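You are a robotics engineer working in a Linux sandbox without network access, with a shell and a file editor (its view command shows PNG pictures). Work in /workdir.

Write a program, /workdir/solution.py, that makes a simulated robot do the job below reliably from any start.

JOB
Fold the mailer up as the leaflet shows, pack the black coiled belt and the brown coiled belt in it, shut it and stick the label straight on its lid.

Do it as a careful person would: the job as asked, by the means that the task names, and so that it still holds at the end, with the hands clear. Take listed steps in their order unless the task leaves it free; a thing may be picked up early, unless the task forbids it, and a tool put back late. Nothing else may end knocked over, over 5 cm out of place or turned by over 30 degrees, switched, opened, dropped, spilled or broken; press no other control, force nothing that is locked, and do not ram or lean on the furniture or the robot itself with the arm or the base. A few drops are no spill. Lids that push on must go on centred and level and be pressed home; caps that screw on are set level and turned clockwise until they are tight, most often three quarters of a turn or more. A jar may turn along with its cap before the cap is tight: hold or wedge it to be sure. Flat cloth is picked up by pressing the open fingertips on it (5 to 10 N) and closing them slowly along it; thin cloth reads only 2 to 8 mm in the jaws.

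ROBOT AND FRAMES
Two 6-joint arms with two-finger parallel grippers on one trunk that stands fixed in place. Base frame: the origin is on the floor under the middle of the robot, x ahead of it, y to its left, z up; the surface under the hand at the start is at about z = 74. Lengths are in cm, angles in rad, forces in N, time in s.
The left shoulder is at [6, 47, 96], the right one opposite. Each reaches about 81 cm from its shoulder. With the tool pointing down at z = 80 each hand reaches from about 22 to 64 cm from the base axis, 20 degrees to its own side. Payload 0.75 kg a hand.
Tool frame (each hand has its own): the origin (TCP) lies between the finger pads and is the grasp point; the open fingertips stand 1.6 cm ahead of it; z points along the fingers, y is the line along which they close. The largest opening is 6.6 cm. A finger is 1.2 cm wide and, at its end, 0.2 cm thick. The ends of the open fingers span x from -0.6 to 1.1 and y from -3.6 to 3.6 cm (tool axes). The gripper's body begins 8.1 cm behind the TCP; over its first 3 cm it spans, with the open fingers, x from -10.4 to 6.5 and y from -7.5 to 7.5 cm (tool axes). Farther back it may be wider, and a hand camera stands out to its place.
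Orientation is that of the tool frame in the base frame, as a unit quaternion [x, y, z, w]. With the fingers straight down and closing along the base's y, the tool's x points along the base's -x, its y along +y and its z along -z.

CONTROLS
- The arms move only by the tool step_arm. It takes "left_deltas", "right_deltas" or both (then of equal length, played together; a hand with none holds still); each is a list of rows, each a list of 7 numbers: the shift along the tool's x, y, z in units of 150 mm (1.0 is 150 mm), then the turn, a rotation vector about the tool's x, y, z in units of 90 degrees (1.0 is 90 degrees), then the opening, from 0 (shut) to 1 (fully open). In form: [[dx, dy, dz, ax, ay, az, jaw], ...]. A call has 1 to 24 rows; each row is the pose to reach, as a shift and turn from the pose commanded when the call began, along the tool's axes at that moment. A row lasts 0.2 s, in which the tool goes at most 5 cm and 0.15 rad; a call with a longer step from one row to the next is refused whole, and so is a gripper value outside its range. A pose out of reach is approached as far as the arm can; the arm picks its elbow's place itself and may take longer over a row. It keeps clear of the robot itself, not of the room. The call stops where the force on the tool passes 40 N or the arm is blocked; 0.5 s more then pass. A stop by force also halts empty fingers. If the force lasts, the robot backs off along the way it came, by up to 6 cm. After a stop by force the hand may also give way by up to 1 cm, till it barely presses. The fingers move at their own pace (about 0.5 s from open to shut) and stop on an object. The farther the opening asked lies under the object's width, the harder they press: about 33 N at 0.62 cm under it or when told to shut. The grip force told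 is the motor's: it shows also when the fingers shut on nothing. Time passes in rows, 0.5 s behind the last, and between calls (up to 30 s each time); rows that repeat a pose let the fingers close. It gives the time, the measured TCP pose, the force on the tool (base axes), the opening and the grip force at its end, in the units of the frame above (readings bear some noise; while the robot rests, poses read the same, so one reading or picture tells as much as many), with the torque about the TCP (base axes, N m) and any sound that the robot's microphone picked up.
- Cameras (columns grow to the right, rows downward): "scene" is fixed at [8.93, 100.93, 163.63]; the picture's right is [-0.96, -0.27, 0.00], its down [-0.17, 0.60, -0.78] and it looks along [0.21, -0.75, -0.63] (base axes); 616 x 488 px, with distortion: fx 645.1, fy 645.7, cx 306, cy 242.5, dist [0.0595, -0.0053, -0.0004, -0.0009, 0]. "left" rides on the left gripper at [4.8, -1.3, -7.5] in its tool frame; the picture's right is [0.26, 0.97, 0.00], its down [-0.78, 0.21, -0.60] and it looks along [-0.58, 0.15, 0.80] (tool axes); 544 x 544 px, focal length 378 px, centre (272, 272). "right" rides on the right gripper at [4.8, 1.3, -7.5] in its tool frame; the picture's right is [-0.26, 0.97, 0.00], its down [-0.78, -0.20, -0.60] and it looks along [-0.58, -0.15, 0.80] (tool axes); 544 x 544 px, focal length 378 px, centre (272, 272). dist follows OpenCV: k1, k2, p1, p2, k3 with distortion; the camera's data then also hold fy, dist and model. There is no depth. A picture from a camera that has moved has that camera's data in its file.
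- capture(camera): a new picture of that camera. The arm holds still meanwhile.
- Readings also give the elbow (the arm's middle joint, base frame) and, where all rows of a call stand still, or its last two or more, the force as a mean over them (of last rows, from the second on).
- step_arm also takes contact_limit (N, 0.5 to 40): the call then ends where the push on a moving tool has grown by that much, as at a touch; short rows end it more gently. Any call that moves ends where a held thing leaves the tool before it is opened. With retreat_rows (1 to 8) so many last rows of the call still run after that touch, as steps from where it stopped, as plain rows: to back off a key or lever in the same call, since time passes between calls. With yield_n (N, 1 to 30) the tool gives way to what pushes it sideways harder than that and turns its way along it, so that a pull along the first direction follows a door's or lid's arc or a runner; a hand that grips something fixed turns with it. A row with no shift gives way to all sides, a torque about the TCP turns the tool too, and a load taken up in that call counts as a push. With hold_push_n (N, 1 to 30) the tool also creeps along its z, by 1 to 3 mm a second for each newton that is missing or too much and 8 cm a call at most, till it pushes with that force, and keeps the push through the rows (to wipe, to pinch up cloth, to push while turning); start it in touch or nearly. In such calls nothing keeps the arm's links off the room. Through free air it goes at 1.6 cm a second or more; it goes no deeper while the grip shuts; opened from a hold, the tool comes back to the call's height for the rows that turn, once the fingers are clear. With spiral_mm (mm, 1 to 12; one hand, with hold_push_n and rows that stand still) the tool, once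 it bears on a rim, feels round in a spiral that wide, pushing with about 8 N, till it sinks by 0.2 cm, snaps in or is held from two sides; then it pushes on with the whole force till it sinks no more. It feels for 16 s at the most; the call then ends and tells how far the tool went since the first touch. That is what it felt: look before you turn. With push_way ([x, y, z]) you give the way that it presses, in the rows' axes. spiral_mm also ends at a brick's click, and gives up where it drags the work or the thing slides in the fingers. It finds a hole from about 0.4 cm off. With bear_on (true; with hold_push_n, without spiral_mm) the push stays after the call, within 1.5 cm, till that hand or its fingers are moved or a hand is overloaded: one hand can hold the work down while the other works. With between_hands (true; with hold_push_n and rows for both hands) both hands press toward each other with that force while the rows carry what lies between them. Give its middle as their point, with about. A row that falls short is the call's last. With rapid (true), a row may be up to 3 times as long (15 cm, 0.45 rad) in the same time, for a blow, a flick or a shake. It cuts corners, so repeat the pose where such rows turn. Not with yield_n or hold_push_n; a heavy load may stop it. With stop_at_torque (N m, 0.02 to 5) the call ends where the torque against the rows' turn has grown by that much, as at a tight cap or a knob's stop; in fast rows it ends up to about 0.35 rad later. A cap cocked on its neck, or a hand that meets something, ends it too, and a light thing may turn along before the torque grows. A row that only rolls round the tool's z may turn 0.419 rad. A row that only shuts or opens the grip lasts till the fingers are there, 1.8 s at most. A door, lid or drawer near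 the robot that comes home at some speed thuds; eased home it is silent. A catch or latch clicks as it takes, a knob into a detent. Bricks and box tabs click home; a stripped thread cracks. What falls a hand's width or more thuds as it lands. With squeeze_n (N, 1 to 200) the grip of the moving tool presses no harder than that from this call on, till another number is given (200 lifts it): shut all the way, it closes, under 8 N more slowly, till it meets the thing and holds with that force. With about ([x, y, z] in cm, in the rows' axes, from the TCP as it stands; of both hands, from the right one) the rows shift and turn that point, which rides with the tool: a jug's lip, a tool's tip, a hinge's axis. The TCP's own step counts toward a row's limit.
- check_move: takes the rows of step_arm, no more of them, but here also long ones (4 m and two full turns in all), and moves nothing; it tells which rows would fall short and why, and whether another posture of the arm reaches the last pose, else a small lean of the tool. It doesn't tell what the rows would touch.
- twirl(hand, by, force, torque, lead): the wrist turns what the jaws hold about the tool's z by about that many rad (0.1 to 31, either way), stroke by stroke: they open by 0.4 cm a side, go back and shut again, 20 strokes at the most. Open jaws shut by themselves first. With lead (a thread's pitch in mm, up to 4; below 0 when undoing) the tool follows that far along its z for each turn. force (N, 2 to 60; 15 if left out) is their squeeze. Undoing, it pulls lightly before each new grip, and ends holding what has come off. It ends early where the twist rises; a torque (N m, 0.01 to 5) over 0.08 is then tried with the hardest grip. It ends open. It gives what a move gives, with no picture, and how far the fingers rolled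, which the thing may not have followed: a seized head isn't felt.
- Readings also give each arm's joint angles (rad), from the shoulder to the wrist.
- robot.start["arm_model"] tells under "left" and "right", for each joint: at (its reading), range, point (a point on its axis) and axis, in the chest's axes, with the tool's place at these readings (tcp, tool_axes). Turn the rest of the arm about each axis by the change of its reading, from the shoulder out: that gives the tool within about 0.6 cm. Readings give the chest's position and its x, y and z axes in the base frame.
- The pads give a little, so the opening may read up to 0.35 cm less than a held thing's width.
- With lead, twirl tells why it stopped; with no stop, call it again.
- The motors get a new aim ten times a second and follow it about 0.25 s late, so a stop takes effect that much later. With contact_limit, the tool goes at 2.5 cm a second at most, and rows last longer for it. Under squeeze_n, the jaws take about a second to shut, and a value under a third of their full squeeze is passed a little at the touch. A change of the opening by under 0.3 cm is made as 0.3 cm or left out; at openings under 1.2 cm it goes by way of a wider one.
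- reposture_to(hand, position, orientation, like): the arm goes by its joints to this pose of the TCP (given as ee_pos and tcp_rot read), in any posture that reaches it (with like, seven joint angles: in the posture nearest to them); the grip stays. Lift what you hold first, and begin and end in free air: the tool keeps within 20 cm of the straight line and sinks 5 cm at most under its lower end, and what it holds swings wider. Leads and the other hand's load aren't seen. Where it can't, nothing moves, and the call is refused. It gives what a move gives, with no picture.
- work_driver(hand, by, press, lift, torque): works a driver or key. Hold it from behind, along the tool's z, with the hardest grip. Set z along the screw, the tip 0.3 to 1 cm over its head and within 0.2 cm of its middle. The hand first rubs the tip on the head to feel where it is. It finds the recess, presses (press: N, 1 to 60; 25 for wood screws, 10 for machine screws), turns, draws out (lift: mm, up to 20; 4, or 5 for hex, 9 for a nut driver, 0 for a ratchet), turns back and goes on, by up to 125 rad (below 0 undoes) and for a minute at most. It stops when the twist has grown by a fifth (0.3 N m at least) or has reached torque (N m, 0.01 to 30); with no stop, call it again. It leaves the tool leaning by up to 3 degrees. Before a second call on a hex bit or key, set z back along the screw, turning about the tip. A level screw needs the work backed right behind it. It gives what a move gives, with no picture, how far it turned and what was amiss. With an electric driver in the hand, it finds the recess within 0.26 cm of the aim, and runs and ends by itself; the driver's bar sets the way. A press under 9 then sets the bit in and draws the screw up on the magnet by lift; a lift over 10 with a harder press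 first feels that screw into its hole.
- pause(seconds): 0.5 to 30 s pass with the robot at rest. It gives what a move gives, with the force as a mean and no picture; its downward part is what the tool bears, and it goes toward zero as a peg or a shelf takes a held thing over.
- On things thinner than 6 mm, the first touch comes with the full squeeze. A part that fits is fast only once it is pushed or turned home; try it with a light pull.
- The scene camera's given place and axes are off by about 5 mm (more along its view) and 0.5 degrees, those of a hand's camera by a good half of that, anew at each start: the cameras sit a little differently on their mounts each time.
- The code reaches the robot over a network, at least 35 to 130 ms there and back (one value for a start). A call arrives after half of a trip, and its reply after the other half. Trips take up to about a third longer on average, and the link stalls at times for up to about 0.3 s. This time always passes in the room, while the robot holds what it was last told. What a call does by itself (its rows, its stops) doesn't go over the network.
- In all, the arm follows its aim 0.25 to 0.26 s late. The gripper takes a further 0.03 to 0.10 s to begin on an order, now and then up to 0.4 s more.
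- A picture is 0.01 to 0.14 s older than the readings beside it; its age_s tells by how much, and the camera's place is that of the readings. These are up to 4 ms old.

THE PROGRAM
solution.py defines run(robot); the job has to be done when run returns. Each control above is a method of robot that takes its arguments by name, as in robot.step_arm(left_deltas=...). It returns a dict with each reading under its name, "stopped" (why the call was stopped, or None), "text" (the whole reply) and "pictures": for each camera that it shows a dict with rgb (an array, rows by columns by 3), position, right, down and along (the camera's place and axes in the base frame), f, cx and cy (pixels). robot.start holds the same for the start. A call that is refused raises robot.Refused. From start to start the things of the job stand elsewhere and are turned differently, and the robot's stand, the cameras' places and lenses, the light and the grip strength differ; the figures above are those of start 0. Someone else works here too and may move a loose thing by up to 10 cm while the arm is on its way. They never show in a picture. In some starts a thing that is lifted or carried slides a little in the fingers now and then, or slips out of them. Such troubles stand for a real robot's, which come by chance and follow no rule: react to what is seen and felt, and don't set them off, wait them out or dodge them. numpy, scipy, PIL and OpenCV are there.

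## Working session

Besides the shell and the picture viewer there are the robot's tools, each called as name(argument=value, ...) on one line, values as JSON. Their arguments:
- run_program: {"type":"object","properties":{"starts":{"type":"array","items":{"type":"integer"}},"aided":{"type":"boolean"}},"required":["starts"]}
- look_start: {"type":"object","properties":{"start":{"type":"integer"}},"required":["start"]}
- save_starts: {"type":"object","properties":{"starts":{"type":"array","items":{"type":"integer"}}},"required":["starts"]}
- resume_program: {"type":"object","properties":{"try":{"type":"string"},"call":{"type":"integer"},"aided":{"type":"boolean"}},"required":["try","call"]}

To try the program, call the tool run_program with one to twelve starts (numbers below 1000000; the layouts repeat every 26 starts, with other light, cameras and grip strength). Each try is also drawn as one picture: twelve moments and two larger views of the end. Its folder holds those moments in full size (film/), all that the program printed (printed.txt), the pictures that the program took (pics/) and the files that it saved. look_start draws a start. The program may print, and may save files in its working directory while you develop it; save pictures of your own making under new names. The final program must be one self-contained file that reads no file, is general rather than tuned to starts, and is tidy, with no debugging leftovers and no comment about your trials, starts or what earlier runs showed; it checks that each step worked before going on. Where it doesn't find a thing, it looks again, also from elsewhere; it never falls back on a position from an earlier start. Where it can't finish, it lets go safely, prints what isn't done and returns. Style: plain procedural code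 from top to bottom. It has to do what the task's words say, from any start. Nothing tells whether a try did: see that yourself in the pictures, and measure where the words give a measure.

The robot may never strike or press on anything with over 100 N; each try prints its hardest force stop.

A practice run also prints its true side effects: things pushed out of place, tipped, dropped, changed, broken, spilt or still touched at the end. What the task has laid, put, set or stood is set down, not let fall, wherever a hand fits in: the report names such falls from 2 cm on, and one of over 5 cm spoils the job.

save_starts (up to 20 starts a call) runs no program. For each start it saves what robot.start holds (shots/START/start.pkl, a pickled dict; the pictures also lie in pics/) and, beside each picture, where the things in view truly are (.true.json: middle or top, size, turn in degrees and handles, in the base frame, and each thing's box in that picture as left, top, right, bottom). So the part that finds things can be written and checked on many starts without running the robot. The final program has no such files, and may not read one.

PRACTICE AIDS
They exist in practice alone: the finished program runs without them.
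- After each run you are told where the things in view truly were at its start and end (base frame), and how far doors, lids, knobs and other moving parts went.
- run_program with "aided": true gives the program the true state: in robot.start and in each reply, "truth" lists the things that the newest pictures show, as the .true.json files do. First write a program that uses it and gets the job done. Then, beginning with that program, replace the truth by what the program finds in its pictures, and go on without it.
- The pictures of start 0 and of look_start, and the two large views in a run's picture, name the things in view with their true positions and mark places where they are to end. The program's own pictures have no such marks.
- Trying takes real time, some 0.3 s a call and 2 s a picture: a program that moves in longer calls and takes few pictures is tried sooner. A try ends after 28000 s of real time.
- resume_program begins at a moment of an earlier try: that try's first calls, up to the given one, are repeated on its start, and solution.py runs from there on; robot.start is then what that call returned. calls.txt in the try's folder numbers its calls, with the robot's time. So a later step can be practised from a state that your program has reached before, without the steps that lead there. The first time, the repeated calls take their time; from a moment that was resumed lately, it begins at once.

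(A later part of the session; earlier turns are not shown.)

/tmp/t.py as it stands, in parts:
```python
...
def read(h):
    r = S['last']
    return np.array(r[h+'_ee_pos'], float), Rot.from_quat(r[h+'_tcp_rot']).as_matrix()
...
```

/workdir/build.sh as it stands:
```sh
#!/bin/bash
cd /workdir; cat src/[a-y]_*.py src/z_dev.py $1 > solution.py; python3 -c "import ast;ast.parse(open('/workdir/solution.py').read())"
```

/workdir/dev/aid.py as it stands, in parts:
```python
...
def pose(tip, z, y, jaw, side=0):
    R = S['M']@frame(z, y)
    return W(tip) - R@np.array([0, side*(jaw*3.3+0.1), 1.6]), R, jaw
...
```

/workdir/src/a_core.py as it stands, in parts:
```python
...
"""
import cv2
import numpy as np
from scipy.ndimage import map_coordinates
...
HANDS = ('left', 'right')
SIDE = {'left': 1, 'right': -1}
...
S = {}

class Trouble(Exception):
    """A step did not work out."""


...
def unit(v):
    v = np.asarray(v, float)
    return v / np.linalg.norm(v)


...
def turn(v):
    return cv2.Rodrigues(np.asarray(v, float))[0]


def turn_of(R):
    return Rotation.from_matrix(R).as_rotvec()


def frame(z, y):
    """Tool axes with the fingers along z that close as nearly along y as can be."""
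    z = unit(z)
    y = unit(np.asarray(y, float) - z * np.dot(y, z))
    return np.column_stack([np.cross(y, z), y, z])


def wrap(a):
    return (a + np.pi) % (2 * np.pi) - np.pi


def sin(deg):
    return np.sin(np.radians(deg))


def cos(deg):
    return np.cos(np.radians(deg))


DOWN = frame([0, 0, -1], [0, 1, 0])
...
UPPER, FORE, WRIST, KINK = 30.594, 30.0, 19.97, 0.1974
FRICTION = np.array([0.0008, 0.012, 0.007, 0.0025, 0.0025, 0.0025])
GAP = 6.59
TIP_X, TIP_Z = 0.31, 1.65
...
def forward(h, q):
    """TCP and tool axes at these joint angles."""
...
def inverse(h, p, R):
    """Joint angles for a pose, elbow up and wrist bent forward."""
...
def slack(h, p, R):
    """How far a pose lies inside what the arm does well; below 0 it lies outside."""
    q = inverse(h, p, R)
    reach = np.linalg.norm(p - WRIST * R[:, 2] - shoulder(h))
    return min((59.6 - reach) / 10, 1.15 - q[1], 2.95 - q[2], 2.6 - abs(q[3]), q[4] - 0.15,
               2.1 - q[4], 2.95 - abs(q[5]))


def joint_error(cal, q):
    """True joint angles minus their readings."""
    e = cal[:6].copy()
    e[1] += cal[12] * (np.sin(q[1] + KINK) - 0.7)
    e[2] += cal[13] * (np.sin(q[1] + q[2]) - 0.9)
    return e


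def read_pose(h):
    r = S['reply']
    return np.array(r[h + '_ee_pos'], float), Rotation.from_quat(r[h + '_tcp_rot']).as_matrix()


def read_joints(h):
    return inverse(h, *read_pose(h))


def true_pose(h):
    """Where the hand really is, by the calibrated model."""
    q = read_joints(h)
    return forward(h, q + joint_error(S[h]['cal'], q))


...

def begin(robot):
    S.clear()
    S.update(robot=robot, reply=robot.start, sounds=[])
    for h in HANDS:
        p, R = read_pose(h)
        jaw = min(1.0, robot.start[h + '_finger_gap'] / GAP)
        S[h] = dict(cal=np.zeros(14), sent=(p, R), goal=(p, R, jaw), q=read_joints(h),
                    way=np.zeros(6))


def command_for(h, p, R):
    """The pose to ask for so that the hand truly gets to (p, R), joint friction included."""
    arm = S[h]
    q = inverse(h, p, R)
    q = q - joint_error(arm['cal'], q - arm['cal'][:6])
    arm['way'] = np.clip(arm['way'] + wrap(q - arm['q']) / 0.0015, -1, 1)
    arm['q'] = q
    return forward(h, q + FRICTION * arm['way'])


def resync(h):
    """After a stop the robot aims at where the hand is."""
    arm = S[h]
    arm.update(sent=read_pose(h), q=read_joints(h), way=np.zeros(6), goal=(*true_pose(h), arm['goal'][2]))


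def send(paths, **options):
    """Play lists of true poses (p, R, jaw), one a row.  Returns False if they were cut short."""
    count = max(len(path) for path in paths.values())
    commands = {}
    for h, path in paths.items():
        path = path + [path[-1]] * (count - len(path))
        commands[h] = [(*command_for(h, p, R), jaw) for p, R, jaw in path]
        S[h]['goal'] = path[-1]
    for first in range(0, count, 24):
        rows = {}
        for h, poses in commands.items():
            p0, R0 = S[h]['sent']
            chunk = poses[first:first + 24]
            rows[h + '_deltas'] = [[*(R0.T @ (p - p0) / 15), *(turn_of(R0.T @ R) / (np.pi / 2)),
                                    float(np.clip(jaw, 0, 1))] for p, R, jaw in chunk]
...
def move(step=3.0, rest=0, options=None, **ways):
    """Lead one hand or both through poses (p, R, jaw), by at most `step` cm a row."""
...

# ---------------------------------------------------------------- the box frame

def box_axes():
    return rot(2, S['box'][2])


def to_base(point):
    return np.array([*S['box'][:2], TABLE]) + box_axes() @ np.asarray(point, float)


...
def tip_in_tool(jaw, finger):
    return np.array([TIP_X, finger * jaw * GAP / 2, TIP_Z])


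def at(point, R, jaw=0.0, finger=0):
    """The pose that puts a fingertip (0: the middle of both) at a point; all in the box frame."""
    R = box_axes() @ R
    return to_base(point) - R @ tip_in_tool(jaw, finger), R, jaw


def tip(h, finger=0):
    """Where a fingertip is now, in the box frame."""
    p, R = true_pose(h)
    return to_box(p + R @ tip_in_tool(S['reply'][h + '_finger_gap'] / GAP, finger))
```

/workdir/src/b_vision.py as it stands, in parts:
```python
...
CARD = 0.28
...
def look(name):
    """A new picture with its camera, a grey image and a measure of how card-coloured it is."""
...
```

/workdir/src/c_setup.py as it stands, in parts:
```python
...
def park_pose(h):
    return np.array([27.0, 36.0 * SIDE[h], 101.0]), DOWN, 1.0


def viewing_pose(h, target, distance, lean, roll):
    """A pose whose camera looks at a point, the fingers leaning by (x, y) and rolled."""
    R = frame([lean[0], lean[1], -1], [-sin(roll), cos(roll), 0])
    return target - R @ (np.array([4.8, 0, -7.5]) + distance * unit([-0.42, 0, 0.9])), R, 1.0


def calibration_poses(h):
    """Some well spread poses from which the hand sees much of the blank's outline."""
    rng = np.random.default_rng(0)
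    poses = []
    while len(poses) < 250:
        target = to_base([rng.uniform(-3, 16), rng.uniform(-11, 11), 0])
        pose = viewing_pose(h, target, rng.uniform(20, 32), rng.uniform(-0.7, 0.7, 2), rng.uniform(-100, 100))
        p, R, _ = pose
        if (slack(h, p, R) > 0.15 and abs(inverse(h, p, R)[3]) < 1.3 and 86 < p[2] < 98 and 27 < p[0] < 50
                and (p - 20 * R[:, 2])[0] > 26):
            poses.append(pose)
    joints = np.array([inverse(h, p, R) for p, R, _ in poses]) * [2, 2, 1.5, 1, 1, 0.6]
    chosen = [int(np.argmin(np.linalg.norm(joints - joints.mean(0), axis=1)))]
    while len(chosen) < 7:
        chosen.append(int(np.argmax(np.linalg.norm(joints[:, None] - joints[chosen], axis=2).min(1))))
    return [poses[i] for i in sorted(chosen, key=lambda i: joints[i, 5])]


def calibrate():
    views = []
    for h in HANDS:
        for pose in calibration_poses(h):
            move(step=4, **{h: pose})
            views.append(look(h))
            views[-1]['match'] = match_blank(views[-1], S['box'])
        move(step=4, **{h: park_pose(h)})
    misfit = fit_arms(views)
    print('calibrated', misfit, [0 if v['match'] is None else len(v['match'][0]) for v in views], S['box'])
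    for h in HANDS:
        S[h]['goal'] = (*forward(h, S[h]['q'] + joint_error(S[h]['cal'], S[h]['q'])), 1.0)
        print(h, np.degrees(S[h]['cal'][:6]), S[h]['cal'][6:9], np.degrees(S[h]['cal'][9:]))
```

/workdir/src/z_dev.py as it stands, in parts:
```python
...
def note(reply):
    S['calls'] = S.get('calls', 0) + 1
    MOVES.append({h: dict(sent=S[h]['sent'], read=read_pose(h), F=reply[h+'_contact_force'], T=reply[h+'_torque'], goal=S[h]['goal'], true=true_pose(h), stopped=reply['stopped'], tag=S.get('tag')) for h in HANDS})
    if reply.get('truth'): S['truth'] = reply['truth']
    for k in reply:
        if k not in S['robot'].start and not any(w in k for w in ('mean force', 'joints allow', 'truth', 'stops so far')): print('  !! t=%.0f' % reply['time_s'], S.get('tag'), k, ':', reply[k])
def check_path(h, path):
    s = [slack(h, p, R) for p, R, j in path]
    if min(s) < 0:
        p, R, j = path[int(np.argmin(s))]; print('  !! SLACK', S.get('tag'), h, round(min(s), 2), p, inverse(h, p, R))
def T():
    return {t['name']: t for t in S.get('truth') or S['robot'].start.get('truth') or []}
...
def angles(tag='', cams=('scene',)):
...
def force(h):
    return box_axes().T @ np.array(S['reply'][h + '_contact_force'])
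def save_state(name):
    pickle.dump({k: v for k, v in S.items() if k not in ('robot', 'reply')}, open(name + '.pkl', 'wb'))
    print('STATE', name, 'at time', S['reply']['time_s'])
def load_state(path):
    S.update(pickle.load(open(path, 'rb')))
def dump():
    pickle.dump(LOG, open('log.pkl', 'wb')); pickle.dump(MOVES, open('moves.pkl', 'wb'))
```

```bash
cd /workdir && head -22 runs/012_start20/printed.txt | cut -c1-170; cat > dev/kfit.py <<'E'
import sys,pickle,numpy as np
sys.path.insert(0,'/workdir')
exec(open('/workdir/src/a_core.py').read())
np.set_printoptions(precision=3,suppress=True,linewidth=170)
def jac(h,q):
    p,R=forward(h,q); J=np.zeros((6,6))
    for i in range(6):
        d=np.zeros(6); d[i]=1e-5; p2,R2=forward(h,q+d); J[:3,i]=(p2-p)/1e-5/100; J[3:,i]=turn_of(R2@R.T)/1e-5
    return J
D=[];Tq=[]
for f in sys.argv[1:]:
  for m in pickle.load(open(f,'rb')):
    for h in HANDS:
        a=m[h]
        if a['stopped'] or np.allclose(a['sent'][0],a['read'][0]): continue
        qs,qr=inverse(h,*a['sent']),inverse(h,*a['read'])
        tau=jac(h,qr).T@np.r_[a['F'],a['T']]
        D.append(wrap(qs-qr)); Tq.append(-tau)
D=np.array(D);Tq=np.array(Tq)
for i in range(6):
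    A=np.c_[D[:,i],np.ones(len(D))]; k=np.linalg.lstsq(A,Tq[:,i],rcond=None)[0]
    print(i,k,'rms',np.std(A@k-Tq[:,i]).round(3),'range',D[:,i].min().round(4),D[:,i].max().round(4))
E
python3 dev/kfit.py runs/012_start20/moves.pkl
```

```text
start t=52 (-0.3 0.2 0.1 y0 t0) 
[0.96 0.79 1.5  0.44 0.45 2.11]
arrive [-0.43 -0.22  0.36]
    0.6 [-0.28 -0.04  0.32] [-5.26 -5.62  5.3 ]
    0.3 [-0.17  0.11  0.31] [-4.93 -6.36  8.6 ]
    0 [-0.03  0.24  0.29] [-3.99 -5.95 10.  ]
    -0.3 [0.1  0.38 0.28] [-5.18 -7.94 12.2 ]
    -0.6 [0.17 0.49 0.29] [-5.16 -5.63 12.7 ]
    -0.8 [0.26 0.55 0.27] [-6.85 -8.58 16.  ]
[-1.31  0.6   1.86  0.57  0.46  2.78]
  !! SLACK None left -0.12 [22.91  5.6  88.64] [-1.27  0.26  1.88  0.31  0.73 -3.07]
  !! t=66 None left hand out of reach, approached as far as the arm can : row 16 (row 16: joint 6 at its end (1 is at the shoulder); short by 1.9 cm and 0.087 rad)
arrive [-11.22   4.42  12.32]
  !! SLACK None left -0.19 [23.17  5.17 86.2 ] [-1.28  0.32  1.88  0.35  0.69  3.14]
  !! t=67 None left hand out of reach, approached as far as the arm can : row 4 (row 4: joint 6 at its end (1 is at the shoulder); short by 0.6 cm and 0.017 rad)
    0.6 [-11.34   4.17  10.94] [-0.25 -0.48  1.9 ]
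  !! SLACK None left -0.19 [23.12  4.98 85.2 ] [-1.28  0.35  1.87  0.34  0.67 -3.14]
  !! t=68 None left hand out of reach, approached as far as the arm can : row 4 (row 4: joint 6 at its end (1 is at the shoulder); short by 0.5 cm and 0.017 rad)
    0.3 [-11.44   4.31   9.18] [ 0.26 -1.43  3.2 ]
  !! SLACK None left -0.19 [23.05  5.1  83.87] [-1.27  0.38  1.87  0.34  0.65 -3.14]
  !! t=70 None left hand out of reach, approached as far as the arm can : row 4 (row 4: joint 6 at its end (1 is at the shoulder); short by 0.6 cm and 0.017 rad)
    0 [-11.44   4.47   7.51] [ 0.13 -1.82  2.5 ]
0 [-1.954 -0.19 ] rms 0.244 range -0.0685 0.0077
1 [-1.367  2.712] rms 3.138 range -0.0612 0.2934
2 [38.161  0.37 ] rms 1.117 range -0.0291 0.0385
3 [ 0.648 -0.106] rms 0.135 range -0.0109 0.2705
4 [ 0.183 -0.343] rms 0.404 range -0.2521 0.0582
5 [-0.01   0.009] rms 0.027 range -0.4051 0.0117
```

```bash
cd /workdir && cat > dev/e3.py <<'E'
def run(robot):
    begin(robot)
    FRICTION[:]=0
    rng=np.random.default_rng(1)
    for k in range(14):
        g={}
        for h in HANDS:
            while True:
                R=frame([rng.uniform(-.5,.7),-SIDE[h]*rng.uniform(-.3,.9),-1],[rng.uniform(-1,1),1,0])
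                p=np.array([rng.uniform(27,48),SIDE[h]*rng.uniform(11,20),rng.uniform(85,90)])
                if slack(h,p,R)>0.3: break
            g[h]=(p,R,0.5)
        S['tag']='big'; move(**g)
        for j in range(5):
            S['tag']='small'
            d=rng.normal(size=3); d*=rng.choice([0.2,0.5,1.5])/np.linalg.norm(d)
            g={h:(g[h][0]+d,g[h][1],0.5) for h in HANDS}
            move(step=0.4,**g)
        S['tag']='rest'; move(rest=3,**g)
    dump()
E
python3 - <<'E'
s=open('/workdir/src/z_dev.py').read()
s=s.replace("stopped=reply['stopped'],","stopped=reply['stopped'] or any('out of reach' in k for k in reply), way=S[h]['way'].copy(),")
open('/workdir/src/z_dev.py','w').write(s)
E
./build.sh dev/e3.py
```

```text
(no output)
```

run_program(starts=[20,3], aided=true)

```text
start 20: the program ran to its end; ended at 136 s after 98 calls; force stops 0; side effects: none; picture: runs/013_start20/film.png
truly, at the start (base frame, cm): mailer middle [33.8, 1.6, 74.1], turned -84.0 degrees; coiled belt middle [61.7, 25.5, 74.9], turned -159.0 degrees; mailer inside top [34.2, 1.7, 74.3], turned -84.0 degrees; coiled belt middle [31.9, 36.9, 74.9], turned 130.0 degrees; label middle [37.5, -29.2, 81.5], turned -101.0 degrees; mailer left inner wall middle [32.0, 19.8, 74.1], turned to -0.0 degrees (shut 90.0, open 0.0); mailer left wall top middle [32.3, 16.6, 74.1], turned to -0.0 degrees (shut 90.0, open 0.0); mailer left back ear middle [40.7, 13.1, 74.1], turned to 0.0 degrees (shut 90.0, open 0.0); mailer left outer wall middle [32.6, 13.4, 74.1], turned to -0.0 degrees (shut 90.0, open 0.0); coiled belt middle [48.4, 30.8, 74.9], turned -130.0 degrees; mailer left lid wing middle [48.8, 13.0, 74.1], turned to 0.0 degrees (shut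 90.0, open 0.0); mailer right front ear middle [26.9, -9.9, 74.1], turned to -0.0 degrees (shut 90.0, open 0.0); mailer left front ear middle [24.8, 11.5, 74.1], turned to -0.0 degrees (shut 90.0, open 0.0); mailer right outer wall middle [35.0, -10.1, 74.1], turned to -0.0 degrees (shut 90.0, open 0.0); mailer right wall top middle [35.3, -13.4, 74.1], turned to -0.0 degrees (shut 90.0, open 0.0); mailer front wall middle [25.8, 0.8, 74.1], turned to 0.0 degrees (shut 90.0, open 0.0)
truly, at the end (base frame, cm): mailer middle [33.8, 1.6, 74.1], turned -84.0 degrees; coiled belt middle [61.7, 25.5, 74.9], turned -159.0 degrees; mailer inside top [34.2, 1.7, 74.3], turned -84.0 degrees; coiled belt middle [31.9, 36.9, 74.9], turned 130.0 degrees; label middle [37.5, -29.2, 81.5], turned -101.0 degrees; mailer left back ear middle [40.7, 13.1, 74.1], turned to 0.0 degrees (shut 90.0, open 0.0); mailer left outer wall middle [32.6, 13.4, 74.1], turned to -0.0 degrees (shut 90.0, open 0.0); mailer left wall top middle [32.3, 16.6, 74.1], turned to -0.0 degrees (shut 90.0, open 0.0); mailer left inner wall middle [32.0, 19.8, 74.1], turned to -0.0 degrees (shut 90.0, open 0.0); mailer right wall top middle [35.3, -13.4, 74.1], turned to -0.0 degrees (shut 90.0, open 0.0); mailer right inner wall middle [35.6, -16.6, 74.1], turned to -0.0 degrees (shut 90.0, open 0.0); mailer right outer wall middle [35.0, -10.1, 74.1], turned to -0.0 degrees (shut 90.0, open 0.0); mailer left lid wing middle [48.8, 13.0, 74.1], turned to 0.0 degrees (shut 90.0, open 0.0); mailer back wall middle [41.9, 2.4, 74.1], turned to -0.0 degrees (shut 90.0, open 0.0); mailer right back ear middle [42.8, -8.3, 74.1], turned to 0.0 degrees (shut 90.0, open 0.0); mailer right front ear middle [26.9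, -9.9, 74.1], turned to -0.0 degrees (shut 90.0, open 0.0)
truly, parts that move: mailer left inner wall turns from 90 (shut) to 0 (open) degrees: -0 at the start, -0 to -0 on the way, -0 at the end; mailer left wall top turns from 90 (shut) to 0 (open) degrees: -0 at the start, -0 to -0 on the way, -0 at the end; mailer left back ear turns from 90 (shut) to 0 (open) degrees: 0 at the start, 0 to 0 on the way, 0 at the end; mailer left outer wall turns from 90 (shut) to 0 (open) degrees: -0 at the start, -0 to -0 on the way, -0 at the end; mailer left lid wing turns from 90 (shut) to 0 (open) degrees: 0 at the start, 0 to 0 on the way, 0 at the end; mailer right front ear turns from 90 (shut) to 0 (open) degrees: -0 at the start, -0 to -0 on the way, -0 at the end; mailer left front ear turns from 90 (shut) to 0 (open) degrees: -0 at the start, -0 to -0 on the way, -0 at the end; mailer right outer wall turns from 90 (shut) to 0 (open) degrees: -0 at the start, -0 to -0 on the way, -0 at the end

start 3: the program ran to its end; ended at 127 s after 98 calls; force stops 0; side effects: none; picture: runs/013_start3/film.png
truly, at the start (base frame, cm): mailer middle [34.5, -0.2, 74.1], turned -122.0 degrees; coiled belt middle [57.8, 29.9, 74.9], turned -177.0 degrees; mailer inside top [34.8, -0.4, 74.3], turned -122.0 degrees; coiled belt middle [34.8, 22.9, 74.9], turned 113.0 degrees; label middle [34.4, -30.5, 81.5], turned -71.0 degrees; coiled belt middle [43.4, 35.8, 74.9], turned -130.0 degrees; mailer left inner wall middle [44.1, 15.4, 74.1], turned to -0.0 degrees (shut 90.0, open 0.0); mailer left front ear middle [33.4, 13.2, 74.1], turned to -0.0 degrees (shut 90.0, open 0.0); mailer left wall top middle [42.4, 12.7, 74.1], turned to -0.0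 degrees (shut 90.0, open 0.0); mailer right outer wall middle [28.3, -10.2, 74.1], turned to -0.0 degrees (shut 90.0, open 0.0); mailer left outer wall middle [40.7, 9.9, 74.1], turned to -0.0 degrees (shut 90.0, open 0.0); mailer right wall top middle [26.5, -13.0, 74.1], turned to -0.0 degrees (shut 90.0, open 0.0); mailer right front ear middle [22.1, -5.1, 74.1], turned to -0.0 degrees (shut 90.0, open 0.0); mailer right inner wall middle [24.8, -15.7, 74.1], turned to -0.0 degrees (shut 90.0, open 0.0); mailer right back ear middle [35.6, -13.5, 74.1], turned to 0.0 degrees (shut 90.0, open 0.0); mailer front wall middle [27.6, 4.1, 74.1], turned to 0.0 degrees (shut 90.0, open 0.0)
truly, at the end (base frame, cm): mailer middle [34.5, -0.2, 74.1], turned -122.0 degrees; coiled belt middle [57.8, 29.9, 74.9], turned -177.0 degrees; mailer inside top [34.8, -0.4, 74.3], turned -122.0 degrees; coiled belt middle [34.8, 22.9, 74.9], turned 113.0 degrees; label middle [34.4, -30.5, 81.5], turned -71.0 degrees; mailer left front ear middle [33.4, 13.2, 74.1], turned to -0.0 degrees (shut 90.0, open 0.0); mailer left wall top middle [42.4, 12.7, 74.1], turned to -0.0 degrees (shut 90.0, open 0.0); mailer left outer wall middle [40.7, 9.9, 74.1], turned to -0.0 degrees (shut 90.0, open 0.0); mailer left inner wall middle [44.1, 15.4, 74.1], turned to -0.0 degrees (shut 90.0, open 0.0); mailer right back ear middle [35.6, -13.5, 74.1], turned to 0.0 degrees (shut 90.0, open 0.0); mailer right lid wing middle [42.9, -17.0, 74.1], turned to 0.0 degrees (shut 90.0, open 0.0); mailer right outer wall middle [28.3, -10.2, 74.1], turned to -0.0 degrees (shut 90.0, open 0.0); mailer right wall top middle [26.5, -13.0, 74.1], turned to -0.0 degrees (shut 90.0, open 0.0); label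 feeder middle [38.5, -29.1, 77.7], turned -71.0 degrees; mailer right inner wall middle [24.8, -15.7, 74.1], turned to -0.0 degrees (shut 90.0, open 0.0); mailer left back ear middle [46.9, 4.8, 74.1], turned to 0.0 degrees (shut 90.0, open 0.0)
truly, parts that move: mailer left inner wall turns from 90 (shut) to 0 (open) degrees: -0 at the start, -0 to -0 on the way, -0 at the end; mailer left front ear turns from 90 (shut) to 0 (open) degrees: -0 at the start, -0 to -0 on the way, -0 at the end; mailer left wall top turns from 90 (shut) to 0 (open) degrees: -0 at the start, -0 to -0 on the way, -0 at the end; mailer right outer wall turns from 90 (shut) to 0 (open) degrees: -0 at the start, -0 to -0 on the way, -0 at the end; mailer left outer wall turns from 90 (shut) to 0 (open) degrees: -0 at the start, -0 to -0 on the way, -0 at the end; mailer right wall top turns from 90 (shut) to 0 (open) degrees: -0 at the start, -0 to -0 on the way, -0 at the end; mailer right front ear turns from 90 (shut) to 0 (open) degrees: -0 at the start, -0 to -0 on the way, -0 at the end; mailer right inner wall turns from 90 (shut) to 0 (open) degrees: -0 at the start, -0 to -0 on the way, -0 at the end
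```

```bash
cd /workdir && cat > dev/kfit.py <<'E'
import sys,pickle,numpy as np
exec(open('/workdir/src/a_core.py').read())
np.set_printoptions(precision=1,suppress=True,linewidth=170)
def jac(h,q):
    p,R=forward(h,q); J=np.zeros((6,6))
    for i in range(6):
        d=np.zeros(6); d[i]=1e-5; p2,R2=forward(h,q+d); J[:3,i]=(p2-p)/1e-5/100; J[3:,i]=turn_of(R2@R.T)/1e-5
    return J
for f in sys.argv[1:]:
  M=pickle.load(open(f,'rb'))
  for h in HANDS:
    A=[m[h] for m in M]
    qs=np.array([inverse(h,*a['sent']) for a in A]); qr=np.array([inverse(h,*a['read']) for a in A])
    tau=np.array([-jac(h,q).T@np.r_[a['F'],a['T']] for a,q in zip(A,qr)])
    E=wrap(qr-qs); dq=np.diff(qr,axis=0,prepend=qr[:1]); tag=np.array([a['tag'] for a in A])
    print(f,h)
    for i in range(6):
        out=[]
        for t in ('big','small'):
            for sg in (1,-1):
                m=(tag==t)&(dq[:,i]*sg>0.002)
                out.append('%s%+d %6.1f±%4.1f'%(t,sg,1e3*E[m,i].mean(),1e3*E[m,i].std()) if m.any() else '-')
        X=np.c_[-E[:,i],np.ones(len(E))]; k=np.linalg.lstsq(X,tau[:,i],rcond=None)[0]
        print(' ',i,' | '.join(out),'rest %.1f'%(1e3*abs(dq[tag=='rest',i]).max()),' K %.1f %.2f rms %.2f'%(*k,np.std(X@k-tau[:,i])))
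E
python3 dev/kfit.py runs/013_start20/moves.pkl runs/013_start3/moves.pkl 2>&1 | grep -v Warn
```

```text
runs/013_start20/moves.pkl left
  0 big+1    0.8± 2.5 | big-1    4.2± 4.6 | small+1   -2.5± 1.6 | small-1    4.2± 2.4 rest 2.1  K 32.3 -0.06 rms 0.41
  1 big+1   -6.5± 2.7 | big-1   10.9± 5.0 | small+1   -6.2± 1.6 | small-1   14.9± 6.3 rest 1.4  K 28.3 0.05 rms 0.63
  2 big+1  -10.3± 2.2 | big-1    5.5± 5.0 | small+1   -9.9± 4.1 | small-1    3.7± 3.7 rest 2.8  K 173.6 -0.50 rms 0.67
  3 big+1   -2.7± 5.5 | big-1    9.5± 5.8 | small+1   -0.1± 3.5 | small-1    5.9± 4.0 rest 3.6  K -11.0 -0.02 rms 0.17
  4 big+1   -2.6± 4.1 | big-1    4.1± 4.3 | small+1    0.1± 4.1 | small-1    6.0± 2.8 rest 4.2  K -53.1 -0.12 rms 0.78
  5 big+1   -5.0± 4.1 | big-1    3.6± 8.1 | small+1   -5.6± 4.5 | small-1    1.1± 4.8 rest 3.4  K -2.1 -0.00 rms 0.03
runs/013_start20/moves.pkl right
  0 big+1   -2.3± 1.9 | big-1   -1.7± 3.0 | small+1   -4.0± 1.6 | small-1    2.3± 1.5 rest 0.9  K 29.7 -0.08 rms 0.28
  1 big+1   -6.1± 4.0 | big-1   16.3± 3.1 | small+1   -6.7± 4.2 | small-1   20.1± 5.4 rest 1.4  K 26.3 0.02 rms 0.73
  2 big+1   -5.2± 3.4 | big-1    6.7± 5.4 | small+1   -7.1± 4.7 | small-1    7.7± 4.7 rest 3.9  K 162.7 -0.06 rms 0.86
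  3 big+1    5.2± 4.8 | big-1   11.3± 2.6 | small+1    4.2± 1.7 | small-1    6.8± 4.9 rest 2.0  K 3.3 0.03 rms 0.14
  4 big+1   -1.5± 5.7 | big-1    1.6± 5.4 | small+1   -1.7± 2.6 | small-1    5.5± 3.4 rest 2.7  K -36.9 -0.03 rms 0.90
  5 big+1   -8.6± 1.8 | big-1    1.7± 5.8 | small+1   -3.7± 4.5 | small-1   -0.1± 2.4 rest 2.9  K 0.1 -0.00 rms 0.03
runs/013_start3/moves.pkl left
  0 big+1   -1.0± 1.3 | big-1    1.8± 3.3 | small+1   -3.4± 2.4 | small-1    2.2± 2.0 rest 0.9  K 19.9 -0.07 rms 0.45
  1 big+1   -6.1± 3.9 | big-1   13.1± 8.1 | small+1   -6.5± 3.1 | small-1   15.4± 3.1 rest 0.8  K 30.8 0.05 rms 0.68
  2 big+1  -11.5± 3.8 | big-1    5.7± 7.7 | small+1   -7.9± 4.2 | small-1    5.4± 6.1 rest 3.9  K 161.1 -0.16 rms 0.85
  3 big+1   -1.5± 2.6 | big-1   10.7± 5.5 | small+1    1.4± 3.6 | small-1    5.1± 5.3 rest 1.3  K -15.9 -0.02 rms 0.17
  4 big+1   -3.2± 5.5 | big-1    5.7± 4.9 | small+1   -2.7± 4.0 | small-1    4.5± 3.4 rest 3.1  K -38.4 0.03 rms 0.86
  5 big+1   -6.8± 3.9 | big-1    3.9± 4.9 | small+1   -3.1± 6.6 | small-1    1.5± 2.9 rest 2.9  K -0.4 -0.01 rms 0.04
runs/013_start3/moves.pkl right
  0 big+1   -2.5± 2.5 | big-1    1.4± 3.9 | small+1   -2.6± 1.7 | small-1    2.2± 2.1 rest 1.8  K 31.8 -0.06 rms 0.29
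  1 big+1   -7.3± 3.2 | big-1   15.5± 5.5 | small+1   -7.5± 3.0 | small-1   17.7± 5.2 rest 1.3  K 23.3 -0.03 rms 0.64
  2 big+1   -7.9± 2.8 | big-1    8.6± 3.6 | small+1   -5.7± 4.4 | small-1    7.3± 4.2 rest 2.1  K 167.0 -0.02 rms 0.80
  3 big+1    2.6± 2.4 | big-1   14.6± 2.9 | small+1    3.7± 2.5 | small-1    7.3± 5.7 rest 3.0  K 4.2 0.05 rms 0.16
  4 big+1   -2.3± 3.6 | big-1    2.7± 3.8 | small+1    0.2± 3.9 | small-1    3.3± 4.0 rest 1.6  K -34.9 -0.05 rms 0.86
  5 big+1   -6.2± 6.9 | big-1   -1.7± 5.6 | small+1   -4.9± 6.0 | small-1   -0.7± 3.5 rest 3.8  K 0.0 -0.00 rms 0.04
```

```bash
cd /workdir && cat > dev/kfit2.py <<'E'
import sys,pickle,numpy as np
exec(open('/workdir/dev/kfit.py').read().split('for f in')[0])
M=pickle.load(open('runs/012_start20/moves.pkl','rb'))
h='right'
for m in M[:8]:
    a=m[h]; qs,qr=inverse(h,*a['sent']),inverse(h,*a['read'])
    J=jac(h,qr)
    print(1e3*wrap(qs-qr),a['F'],a['T'],np.round(-J.T@np.r_[a['F'],a['T']],2).tolist())
print(np.round(J,2).tolist())
# how the reported wrench is made of joint errors
M=pickle.load(open('runs/013_start20/moves.pkl','rb'))
for h in HANDS:
  A=[m[h] for m in M]
  qs=np.array([inverse(h,*a['sent']) for a in A]); qr=np.array([inverse(h,*a['read']) for a in A]); E=wrap(qs-qr)
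  Js=[jac(h,q) for q in qr]
  for name,f in [('force only',lambda a,J:-J[:3].T@a['F']),('wrist',lambda a,J:-(J[:3].T@a['F']+J[3:].T@np.array(a['T'])))]:
    tau=np.array([f(a,J) for a,J in zip(A,Js)])
    print(h,name); 
    for i in range(6):
        X=np.c_[E[:,:3],np.ones(len(E))]; k=np.linalg.lstsq(X,tau[:,i],rcond=None)[0]; print('  ',i,k,np.std(X@k-tau[:,i]).round(2),np.std(tau[:,i]).round(2))
    break
E
python3 dev/kfit2.py
```

```text
[ -1.5   1.3  -4.3 -10.9   5.3  11.7] [-1.9, -3.1, 2.1] [-0.08, 0.11, 0.03] [-0.04, 0.32, -0.84, 0.04, -0.62, -0.02]
[-1.8  8.3 -0.6  1.7 -6.7 -3.9] [-4.7, -6.1, 5.3] [0.02, -0.01, 0.04] [-0.53, 1.46, -1.21, 0.04, -1.02, 0.04]
[ -0.6  10.8   1.3  -3.8 -11.2   1.8] [-4.3, -6.8, 8.6] [-0.14, 0.16, 0.09] [-0.18, 3.03, -0.52, 0.0, -1.04, 0.02]
[-0.9 14.3 -0.2 -0.4 -9.8 -5.9] [-3.4, -6.3, 10.0] [-0.12, 0.14, 0.11] [0.09, 4.05, 0.3, -0.01, -0.73, 0.04]
[ -0.6  17.3   2.9  -1.  -10.   -8.7] [-4.4, -8.4, 12.2] [-0.13, 0.11, 0.1] [0.23, 4.87, 0.17, 0.02, -0.91, 0.05]
[ -1.2  22.3   4.4   2.3 -11.9 -11.5] [-4.6, -6.1, 12.7] [-0.15, 0.16, 0.12] [-0.56, 5.48, 0.95, -0.16, -0.74, 0.04]
[  0.   24.7   5.   -2.3 -11.1  -8. ] [-6.0, -9.2, 16.0] [-0.12, 0.11, 0.11] [-0.32, 6.75, 0.82, -0.12, -0.98, 0.06]
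[ -0.2  24.    7.8  -0.1 -12.9 -10.7] [-4.5, -7.7, 15.0] [-0.09, 0.14, 0.07] [0.01, 6.62, 1.29, -0.17, -0.65, 0.0]
[[-0.49, -0.12, -0.21, -0.05, -0.17, 0.0], [0.3, -0.16, -0.3, 0.07, -0.09, 0.0], [0.0, -0.57, -0.32, 0.03, -0.06, 0.0], [0.0, -0.82, -0.82, 0.44, -0.55, 0.09], [0.0, 0.58, 0.58, 0.62, 0.76, 0.47], [1.0, 0.0, 0.0, -0.65, 0.35, -0.88]]
left force only
   0 [ 24.5   9.9 -25.7   0. ] 0.37 0.46
   1 [ 1.4 53.1 86.1 -0.2] 0.42 0.76
   2 [-29.  -43.1 159.5  -0.6] 0.6 1.51
   3 [ 3.3  3.2 18.4 -0. ] 0.16 0.2
   4 [-20.5 -52.2  69.2  -0.4] 0.31 0.88
   5 [0. 0. 0. 0.] 0.0 0.0
right force only
   0 [41.9 -3.8  2.3 -0.1] 0.29 0.32
   1 [-6.9 40.3 92.4 -0. ] 0.44 0.89
   2 [-19.2 -38.  166.   -0.1] 0.79 1.64
   3 [-7.8  1.4 -0.2  0. ] 0.15 0.15
   4 [-15.5 -48.4  75.9  -0.1] 0.46 0.98
   5 [0. 0. 0. 0.] 0.0 0.0
```

```bash
cd /workdir && cat > dev/kfit3.py <<'E'
import sys,pickle,numpy as np
exec(open('/workdir/dev/kfit.py').read().split('for f in')[0])
np.set_printoptions(precision=2,suppress=True,linewidth=170)
sets=[]
for f in ['runs/013_start20/moves.pkl','runs/013_start3/moves.pkl']:
  M=pickle.load(open(f,'rb'))
  for h in HANDS:
    A=[m[h] for m in M]
    qs=np.array([inverse(h,*a['sent']) for a in A]); qr=np.array([inverse(h,*a['read']) for a in A])
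    dq=np.diff(qr,axis=0,prepend=qr[:1]); tag=np.array([a['tag'] for a in A])
    g=np.c_[np.zeros(len(qr)),np.sin(qr[:,1]+KINK)+0.6*np.sin(qr[:,1]+qr[:,2]),np.sin(qr[:,1]+qr[:,2])]
    E=1e3*wrap(qr-qs)
    for i in (0,1,2):
        m=(abs(dq[:,i])>0.003)&(tag=='small'); w=np.sign(dq[m,i]); gi=g[m,i]-g[m,i].mean()
        X=np.c_[np.ones(m.sum()),-w,gi,-w*gi]; k=np.linalg.lstsq(X,E[m,i],rcond=None)[0]
        X2=X[:,:2]; k2=np.linalg.lstsq(X2,E[m,i],rcond=None)[0]
        print(f[8:16],h,i,m.sum(),'g',g[m,i].mean().round(2),g[m,i].std().round(2),k,'rms',np.std(X@k-E[m,i]).round(1),np.std(X2@k2-E[m,i]).round(1))
    if f.endswith('20/moves.pkl') and h=='right':
        for j in range(7,28): print('    ',tag[j],(1e3*np.diff(qs,axis=0)[j-1,:3]).round(0),(1e3*dq[j,:3]).round(0),E[j].round(0),(A[j]['read'][0]-A[j]['sent'][0]))
E
python3 dev/kfit3.py
```

```text
_start20 left 0 38 g 0.0 0.0 [0.87 3.35 0.   0.  ] rms 2.2 2.2
_start20 left 1 21 g 1.06 0.14 [ 5.91 11.89 10.79 12.45] rms 1.7 2.5
_start20 left 2 47 g 0.82 0.09 [-2.74  7.47  1.05 -7.78] rms 2.6 2.7
_start20 right 0 35 g 0.0 0.0 [-0.95  2.99  0.    0.  ] rms 1.6 1.6
_start20 right 1 26 g 1.08 0.23 [ 6.16 12.67 16.87  9.11] rms 3.2 4.5
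_start20 right 2 45 g 0.86 0.08 [  0.22   8.02 -11.77 -11.05] rms 4.3 4.4
     big [-430.  234. -448.] [-432.  227. -428.] [ 2. -9. 11.  1. -9.  3.] [-0.16 -0.07  0.05]
     small [13.  3. 45.] [ 8.  4. 26.] [-3. -8. -7.  3.  5.  2.] [0.22 0.14 0.5 ]
     small [ 5. -2.  0.] [ 4. -0.  4.] [-4. -7. -4.  5.  4. -4.] [0.17 0.07 0.38]
     small [ 1.  4. -8.] [ 2. -0.  0.] [ -3. -11.   5.   4.  -0.  -3.] [ 0.01 -0.06  0.31]
     small [12.  2.  5.] [ 9.  4. -1.] [-7. -9. -1.  3.  7. -4.] [ 0.15 -0.08  0.41]
     small [ 5. -1.  1.] [ 6. -0.  1.] [-6. -9. -2.  4.  4. -5.] [ 0.17 -0.01  0.39]
     rest [0. 0. 0.] [ 0. -0.  1.] [-5. -9. -1.  5.  3. -5.] [ 0.15 -0.01  0.37]
     big [-115.  334. -572.] [-113.  337. -561.] [-3. -6. 10. 13. -1. -9.] [-0.25 -0.03  0.03]
     small [ -6.  13. -14.] [ -2.  15. -16.] [ 1. -3.  8. 11. -2. -3.] [-0.28  0.12 -0.02]
     small [  6.  14. -20.] [  0.  12. -19.] [-5. -5.  8. 10.  0. -6.] [-0.14 -0.13  0.06]
     small [ 2. -5. 11.] [ 2. -1.  2.] [-5. -2. -1.  9.  4. -5.] [ 0.01 -0.05  0.12]
     small [-3. -1.  6.] [ 0.  1. -1.] [-2.  1. -8.  9.  9. -2.] [0.01 0.13 0.21]
     small [ 0.  7. -9.] [0. 1. 3.] [-1. -6.  5.  9.  2. -2.] [-0.17  0.02  0.18]
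     rest [0. 0. 0.] [ 0.  0. -1.] [-1. -5.  4.  9.  3. -2.] [-0.16  0.03  0.18]
     big [ 250. -251.  317.] [ 248. -231.  314.] [-4. 14.  1. 10. -3. -8.] [-0.08 -0.06 -0.64]
     small [11.  4. -4.] [11. -2.  3.] [-4.  9.  8.  7. -6. -4.] [-0.11 -0.2  -0.58]
     small [  7.  37. -75.] [  6.  19. -77.] [-5. -9.  6.  4. -1. -3.] [ 0.02 -0.19  0.22]
     small [ 4.  1. -1.] [ 3.  2. -3.] [-6. -8.  4.  4.  0. -6.] [ 0.09 -0.2   0.25]
     small [ 4. -2.  5.] [ 5.  0. -1.] [-5. -6. -2.  4.  4. -6.] [ 0.12 -0.1   0.32]
     small [-1. 24. 16.] [ 2. 21.  7.] [ -3.  -9. -10.   7.   8.  -6.] [0.15 0.2  0.64]
     rest [0. 0. 0.] [ 0. -0.  2.] [-2. -9. -9.  7.  6. -5.] [0.13 0.19 0.6 ]
_start3/ left 0 34 g 0.0 0.0 [-0.68  3.09  0.    0.  ] rms 2.2 2.2
_start3/ left 1 22 g 1.07 0.14 [ 5.01 12.31  9.91  1.61] rms 2.1 2.5
_start3/ left 2 47 g 0.82 0.09 [ -0.52   7.21  -3.85 -16.95] rms 4.8 5.0
_start3/ right 0 44 g 0.0 0.0 [-0.23  2.4   0.    0.  ] rms 1.8 1.8
_start3/ right 1 24 g 1.1 0.21 [ 5.11 12.84 15.86  6.06] rms 2.6 4.0
_start3/ right 2 40 g 0.86 0.08 [ 0.97  7.23 -1.27  8.67] rms 3.3 3.3
```

```bash
cd /workdir && python3 - <<'E'
s=open('src/a_core.py').read()
s=s.replace("""FRICTION = np.array([0.0008, 0.012, 0.007, 0.0025, 0.0025, 0.0025])
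""","""STIFFNESS = 100 * np.array([300, 300, 300, 80, 80, 80.0])
""")
i=s.index("def begin(robot):"); j=s.index("# ---------------------------------------------------------------- the box frame")
s=s[:i]+'''def begin(robot):
    S.clear()
    S.update(robot=robot, reply=robot.start, sounds=[])
    for h in HANDS:
        S[h] = dict(cal=np.zeros(14), goal=Pose(None, None, min(1.0, robot.start[h + '_finger_gap'] / GAP)))
        resync(h)


def resync(h):
    """At the start and after a stop the robot aims at where the hand is."""
    arm = S[h]
    arm.update(sent=read_pose(h), q=read_joints(h), way=np.zeros(6), goal=Pose(*true_pose(h), arm['goal'].jaw))


def command_for(h, pose):
    """What to ask for so that the hand truly gets to a pose and pushes there, for all friction and sag."""
    arm = S[h]
    q = inverse(h, pose.p, pose.R)
    q = q - joint_error(arm['cal'], q - arm['cal'][:6])
    if np.any(pose.push):
        ends = [p + TIP_Z * R[:, 2] for p, R in (forward(h, q + d) for d in 1e-4 * np.eye(7, 6))]
        q = q + (np.array(ends[:6]) - ends[6]) @ pose.push / 1e-4 / STIFFNESS
    arm['way'] = np.clip(arm['way'] + wrap(q - arm['q']) / 0.0015, -1, 1)
    arm['q'] = q
    load = np.sin(q[1] + KINK) + 0.6 * np.sin(q[1] + q[2])
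    friction = np.array([2.7, 4.5 + 7 * load, 7.2, 2, 2.5, 2]) / 1000
    return forward(h, q + friction * arm['way'] - [0, (13 * load - 8.5) / 1000, 0, 0, 0, 0])


def between(a, b, t):
    return Pose(a.p + (b.p - a.p) * t, a.R @ turn(turn_of(a.R.T @ b.R) * t), a.jaw + (b.jaw - a.jaw) * t,
                a.push + (b.push - a.push) * t)


def rows_for(a, b, step):
    return max(1, int(np.ceil(max(np.linalg.norm(b.p - a.p) / step, abs(b.jaw - a.jaw) / 0.5,
                                  np.linalg.norm(b.push - a.push) / 6,
                                  np.linalg.norm(turn_of(a.R.T @ b.R)) / min(0.11, 0.1 * step)))))


def send(paths, **options):
    """Play equally long lists of poses, one a row.  Returns False if they were cut short."""
    commands = {h: [(*command_for(h, pose), pose.jaw) for pose in path] for h, path in paths.items()}
    for h, path in paths.items():
        S[h]['goal'] = path[-1]
    for first in range(0, len(path), 24):
        rows = {}
        for h, poses in commands.items():
            p0, R0 = S[h]['sent']
            chunk = poses[first:first + 24]
            rows[h + '_deltas'] = [[*(R0.T @ (p - p0) / 15), *(turn_of(R0.T @ R) / (np.pi / 2)),
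                                    float(np.clip(jaw, 0, 1))] for p, R, jaw in chunk]
            S[h]['sent'] = chunk[-1][:2]
        reply = S['reply'] = S['robot'].step_arm(**rows, **options)
        note(reply)
        if reply['stopped'] or any('out of reach' in key for key in reply):
            for h in paths:
                resync(h)
            return False
    return True


def move(step=3.0, rest=0, options=None, **ways):
    """Lead one hand or both through poses, by at most `step` cm a row."""
    ways = {h: way if isinstance(way, list) else [way] for h, way in ways.items()}
    legs = max(len(way) for way in ways.values())
    ways = {h: [S[h]['goal']] + way + [way[-1]] * (legs - len(way)) for h, way in ways.items()}
    paths = {h: [] for h in ways}
    for k in range(legs):
        n = max(rows_for(way[k], way[k + 1], step) for way in ways.values())
        for h, way in ways.items():
            paths[h] += [between(way[k], way[k + 1], (i + 1) / n) for i in range(n)]
    for h, path in paths.items():
        path += [path[-1]] * rest
        check_path(h, path)
    return send(paths, **(options or {}))


'''+s[j:]
s=s.replace('''class Trouble(Exception):
    """A step did not work out."""
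''','''# A hand's true place and axes, its opening, and the force that it is to exert (base frame).
Pose = namedtuple('Pose', 'p R jaw push', defaults=[np.zeros(3)])


class Trouble(Exception):
    """A step did not work out."""
''').replace("S = {}\n\n\n#","S = {}\n#").replace("import cv2\n","from collections import namedtuple\n\nimport cv2\n")
s=s.replace('''def at(point, R, jaw=0.0, finger=0):''','''def at(point, R, jaw=0.0, finger=0, push=(0, 0, 0)):''').replace("return to_base(point) - R @ tip_in_tool(jaw, finger), R, jaw","return Pose(to_base(point) - R @ tip_in_tool(jaw, finger), R, jaw, box_axes() @ push)")
open('src/a_core.py','w').write(s)
s=open('src/c_setup.py').read()
s=s.replace("return np.array([27.0, 36.0 * SIDE[h], 101.0]), DOWN, 1.0","return Pose(np.array([27.0, 36.0 * SIDE[h], 101.0]), DOWN, 1.0)")
s=s.replace("return target - R @ (np.array([4.8, 0, -7.5]) + distance * unit([-0.42, 0, 0.9])), R, 1.0","return Pose(target - R @ (np.array([4.8, 0, -7.5]) + distance * unit([-0.42, 0, 0.9])), R, 1.0)")
s=s.replace("p, R, _ = pose","p, R = pose[:2]").replace("inverse(h, p, R) for p, R, _ in poses","inverse(h, pose.p, pose.R) for pose in poses")
s=s.replace("S[h]['goal'] = (*forward(","S[h]['goal'] = Pose(*forward(")
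open('src/c_setup.py','w').write(s)
s=open('src/z_dev.py').read()
s=s.replace("for p, R, j in path]","for p, R, *j in path]").replace("p, R, j = path[","p, R, *j = path[").replace("goal=S[h]['goal']","goal=tuple(S[h]['goal'])")
s=s.replace("""    pickle.dump({k: v for k, v in S.items() if k not in ('robot', 'reply')}, open(name + '.pkl', 'wb'))""","""    d = {k: (dict(v, goal=tuple(v['goal'])) if k in HANDS else v) for k, v in S.items() if k not in ('robot', 'reply')}
    pickle.dump(d, open(name + '.pkl', 'wb'))""")
s=s.replace("""    S.update(pickle.load(open(path, 'rb')))""","""    S.update(pickle.load(open(path, 'rb')))
    for h in HANDS: S[h]['goal'] = Pose(*S[h]['goal'])""")
open('src/z_dev.py','w').write(s)
E
cat > dev/e2.py <<'E'
def run(robot):
    begin(robot)
    load_state('/workdir/runs/011_start20/cal.pkl')
    # hold with the right hand
    Rh=frame([0.15,0.5,-1],[0,1,0]); pt=np.array([1.5,1.0,CARD])
    move(right=[at(pt+[0,0,12],Rh),at(pt+[0,0,1.5],Rh)]); print('arrive',tip('right')-pt)
    move(step=0.4,right=at(pt+[0,0,-0.2],Rh)); print('touch',tip('right')-pt,force('right'))
    pt[2]=tip('right')[2]
    move(right=at(pt,Rh,push=[0,0,-20])); print('press',tip('right')-pt,force('right')); angles('held')
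    # front wall with the left hand
    R=frame([0.3,-0.25,-1],[1,0,0]); jaw=0.4; Y=2.5
    P=lambda X,Z,push=(0,0,0): at([X,Y,Z],R,jaw,-1,push)
    move(left=[P(-12,12),P(-12,1.5)]); print('arrive',tip('left',-1))
    move(step=0.4,left=P(-12,-0.2)); print('touch',tip('left',-1),force('left'))
    z0=tip('left',-1)[2]
    for X in [-11.4,-11.0,-10.7]:
        move(step=0.3,left=P(X,z0,[0,0,-2])); print('   X',X,tip('left',-1),force('left'),tip('right'))
    arc=lambda a,r,f=0: P(-5.15-r*cos(a),z0+r*sin(a),[f*cos(a),0,-f*sin(a)])
    move(left=arc(0,5.6,3)); print('   load',tip('left',-1),force('left'),tip('right'))
    for a0,a1 in [(0,15),(15,35),(35,55)]:
        move(step=0.5,left=[arc(a,5.6,3) for a in np.linspace(a0,a1,5)[1:]]); print('   a',a1,tip('left',-1),force('left'),tip('right'))
        angles('lift',('scene','left'))
    move(step=1,left=[arc(55,7),arc(35,7.5)]); angles('released',('scene','left'))
    look('right')
    save_state('s1')
    dump()
E
./build.sh dev/e2.py
```

```text
(no output)
```

resume_program(try="011_start20", call=31, aided=true)

```text
start 20: the program ran to its end; ended at 76 s after 23 calls; force stops 0; side effects: pk box is still touched; picture: runs/014_start20/film.png
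truly, at the start (base frame, cm): mailer middle [33.8, 1.6, 74.1], turned -84.0 degrees; coiled belt middle [61.7, 25.5, 74.9], turned -159.0 degrees; mailer inside top [34.2, 1.7, 74.3], turned -84.0 degrees; coiled belt middle [31.9, 36.9, 74.9], turned 130.0 degrees; label middle [37.5, -29.2, 81.5], turned -101.0 degrees; mailer left inner wall middle [32.0, 19.8, 74.1], turned to -0.0 degrees (shut 90.0, open 0.0); mailer left wall top middle [32.3, 16.6, 74.1], turned to -0.0 degrees (shut 90.0, open 0.0); mailer left back ear middle [40.7, 13.1, 74.1], turned to 0.0 degrees (shut 90.0, open 0.0); mailer left outer wall middle [32.6, 13.4, 74.1], turned to -0.0 degrees (shut 90.0, open 0.0); coiled belt middle [48.4, 30.8, 74.9], turned -130.0 degrees; mailer left lid wing middle [48.8, 13.0, 74.1], turned to 0.0 degrees (shut 90.0, open 0.0); mailer right front ear middle [26.9, -9.9, 74.1], turned to -0.0 degrees (shut 90.0, open 0.0); mailer left front ear middle [24.8, 11.5, 74.1], turned to -0.0 degrees (shut 90.0, open 0.0); mailer right outer wall middle [35.0, -10.1, 74.1], turned to -0.0 degrees (shut 90.0, open 0.0); mailer right wall top middle [35.3, -13.4, 74.1], turned to -0.0 degrees (shut 90.0, open 0.0); mailer front wall middle [25.8, 0.8, 74.1], turned to 0.0 degrees (shut 90.0, open 0.0)
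truly, at the end (base frame, cm): mailer middle [33.9, 1.7, 74.1], turned -84.0 degrees; coiled belt middle [61.7, 25.5, 74.9], turned -159.0 degrees; mailer inside top [34.2, 1.8, 74.3], turned -84.0 degrees; coiled belt middle [31.9, 36.9, 74.9], turned 130.0 degrees; label middle [37.5, -29.2, 81.5], turned -101.0 degrees; mailer back wall middle [41.9, 2.5, 74.2], turned to 0.0 degrees (shut 90.0, open 0.0); mailer front wall middle [25.8, 1.0, 74.2], turned to 0.0 degrees (shut 90.0, open 0.0); mailer left outer wall middle [32.7, 13.5, 74.2], turned to 0.0 degrees (shut 90.0, open 0.0); mailer right outer wall middle [35.0, -10.0, 74.2], turned to 0.0 degrees (shut 90.0, open 0.0); mailer left back ear middle [40.7, 13.2, 74.2], turned to 0.0 degrees (shut 90.0, open 0.0); mailer right back ear middle [42.8, -8.2, 74.2], turned to 0.0 degrees (shut 90.0, open 0.0); mailer left front ear middle [24.9, 11.7, 74.2], turned to 0.0 degrees (shut 90.0, open 0.0); mailer right front ear middle [27.0, -9.7, 74.2], turned to 0.0 degrees (shut 90.0, open 0.0); mailer lid middle [49.8, 3.3, 74.2], turned to -0.0 degrees (shut 90.0, open 0.0); mailer right wall top middle [35.3, -13.3, 74.2], turned to -0.0 degrees (shut 90.0, open 0.0); mailer left lid wing middle [48.9, 13.1, 74.2], turned to 0.0 degrees (shut 90.0, open 0.0)
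truly, parts that move: mailer left inner wall turns from 90 (shut) to 0 (open) degrees: -0 at the start, -0 to -0 on the way, -0 at the end; mailer left wall top turns from 90 (shut) to 0 (open) degrees: -0 at the start, -0 to -0 on the way, -0 at the end; mailer left back ear turns from 90 (shut) to 0 (open) degrees: 0 at the start, 0 to 0 on the way, 0 at the end; mailer left outer wall turns from 90 (shut) to 0 (open) degrees: -0 at the start, -0 to -0 on the way, 0 at the end; mailer left lid wing turns from 90 (shut) to 0 (open) degrees: 0 at the start, 0 to 0 on the way, 0 at the end; mailer right front ear turns from 90 (shut) to 0 (open) degrees: -0 at the start, -0 to -0 on the way, 0 at the end; mailer left front ear turns from 90 (shut) to 0 (open) degrees: -0 at the start, -0 to -0 on the way, 0 at the end; mailer right outer wall turns from 90 (shut) to 0 (open) degrees: -0 at the start, -0 to -0 on the way, 0 at the end
arrive [-0.18 -0.18  1.71]
touch [0.04 0.12 0.2 ] [-4.58 -5.89  6.6 ]
press [-0.    0.03 -0.04] [ 3.88  3.75 17.2 ]
held t=59 (-0.2 0.4 0.1 y0 t0) 
  !! t=63 None left hand out of reach, approached as far as the arm can : row 17 (row 17: the arm would meet the robot's body; short by 1.7 cm and 0.0 rad)
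arrive [-11.59   2.85   5.53]
  !! t=64 None left hand out of reach, approached as far as the arm can : row 1 (row 1: the arm would meet the robot's body; short by 0.5 cm and 0.0 rad)
touch [-11.71   2.87   5.23] [ 0.04 -0.61  1.4 ]
   X -11.4 [-11.57   2.92   4.56] [-0.78  4.4   1.9 ] [1.46 0.98 0.43]
   X -11.0 [-11.24   2.87   4.61] [-0.82  5.1   1.4 ] [1.46 0.98 0.43]
   X -10.7 [-10.85   2.84   4.69] [-1.51  5.17  1.6 ] [1.46 0.97 0.43]
   load [-10.51   2.63   5.1 ] [-0.03 -2.41 -2.6 ] [1.46 0.97 0.43]
   a 15 [-10.42   2.81   6.38] [-0.21 -1.18 -4.7 ] [1.46 0.97 0.42]
lift t=70 (-0.2 0.3 0.1 y0 t0) 
   a 35 [-9.73  2.81  7.83] [-0.41 -0.06 -3.8 ] [1.46 0.97 0.42]
lift t=71 (-0.2 0.3 0.1 y0 t0) 
   a 55 [-8.46  2.86  9.11] [ 0.58 -1.26 -4.5 ] [1.45 0.97 0.42]
lift t=73 (-0.2 0.3 0.1 y0 t0) 
released t=75 (-0.2 0.3 0.1 y0 t0) 
STATE s1 at time 75.0
```

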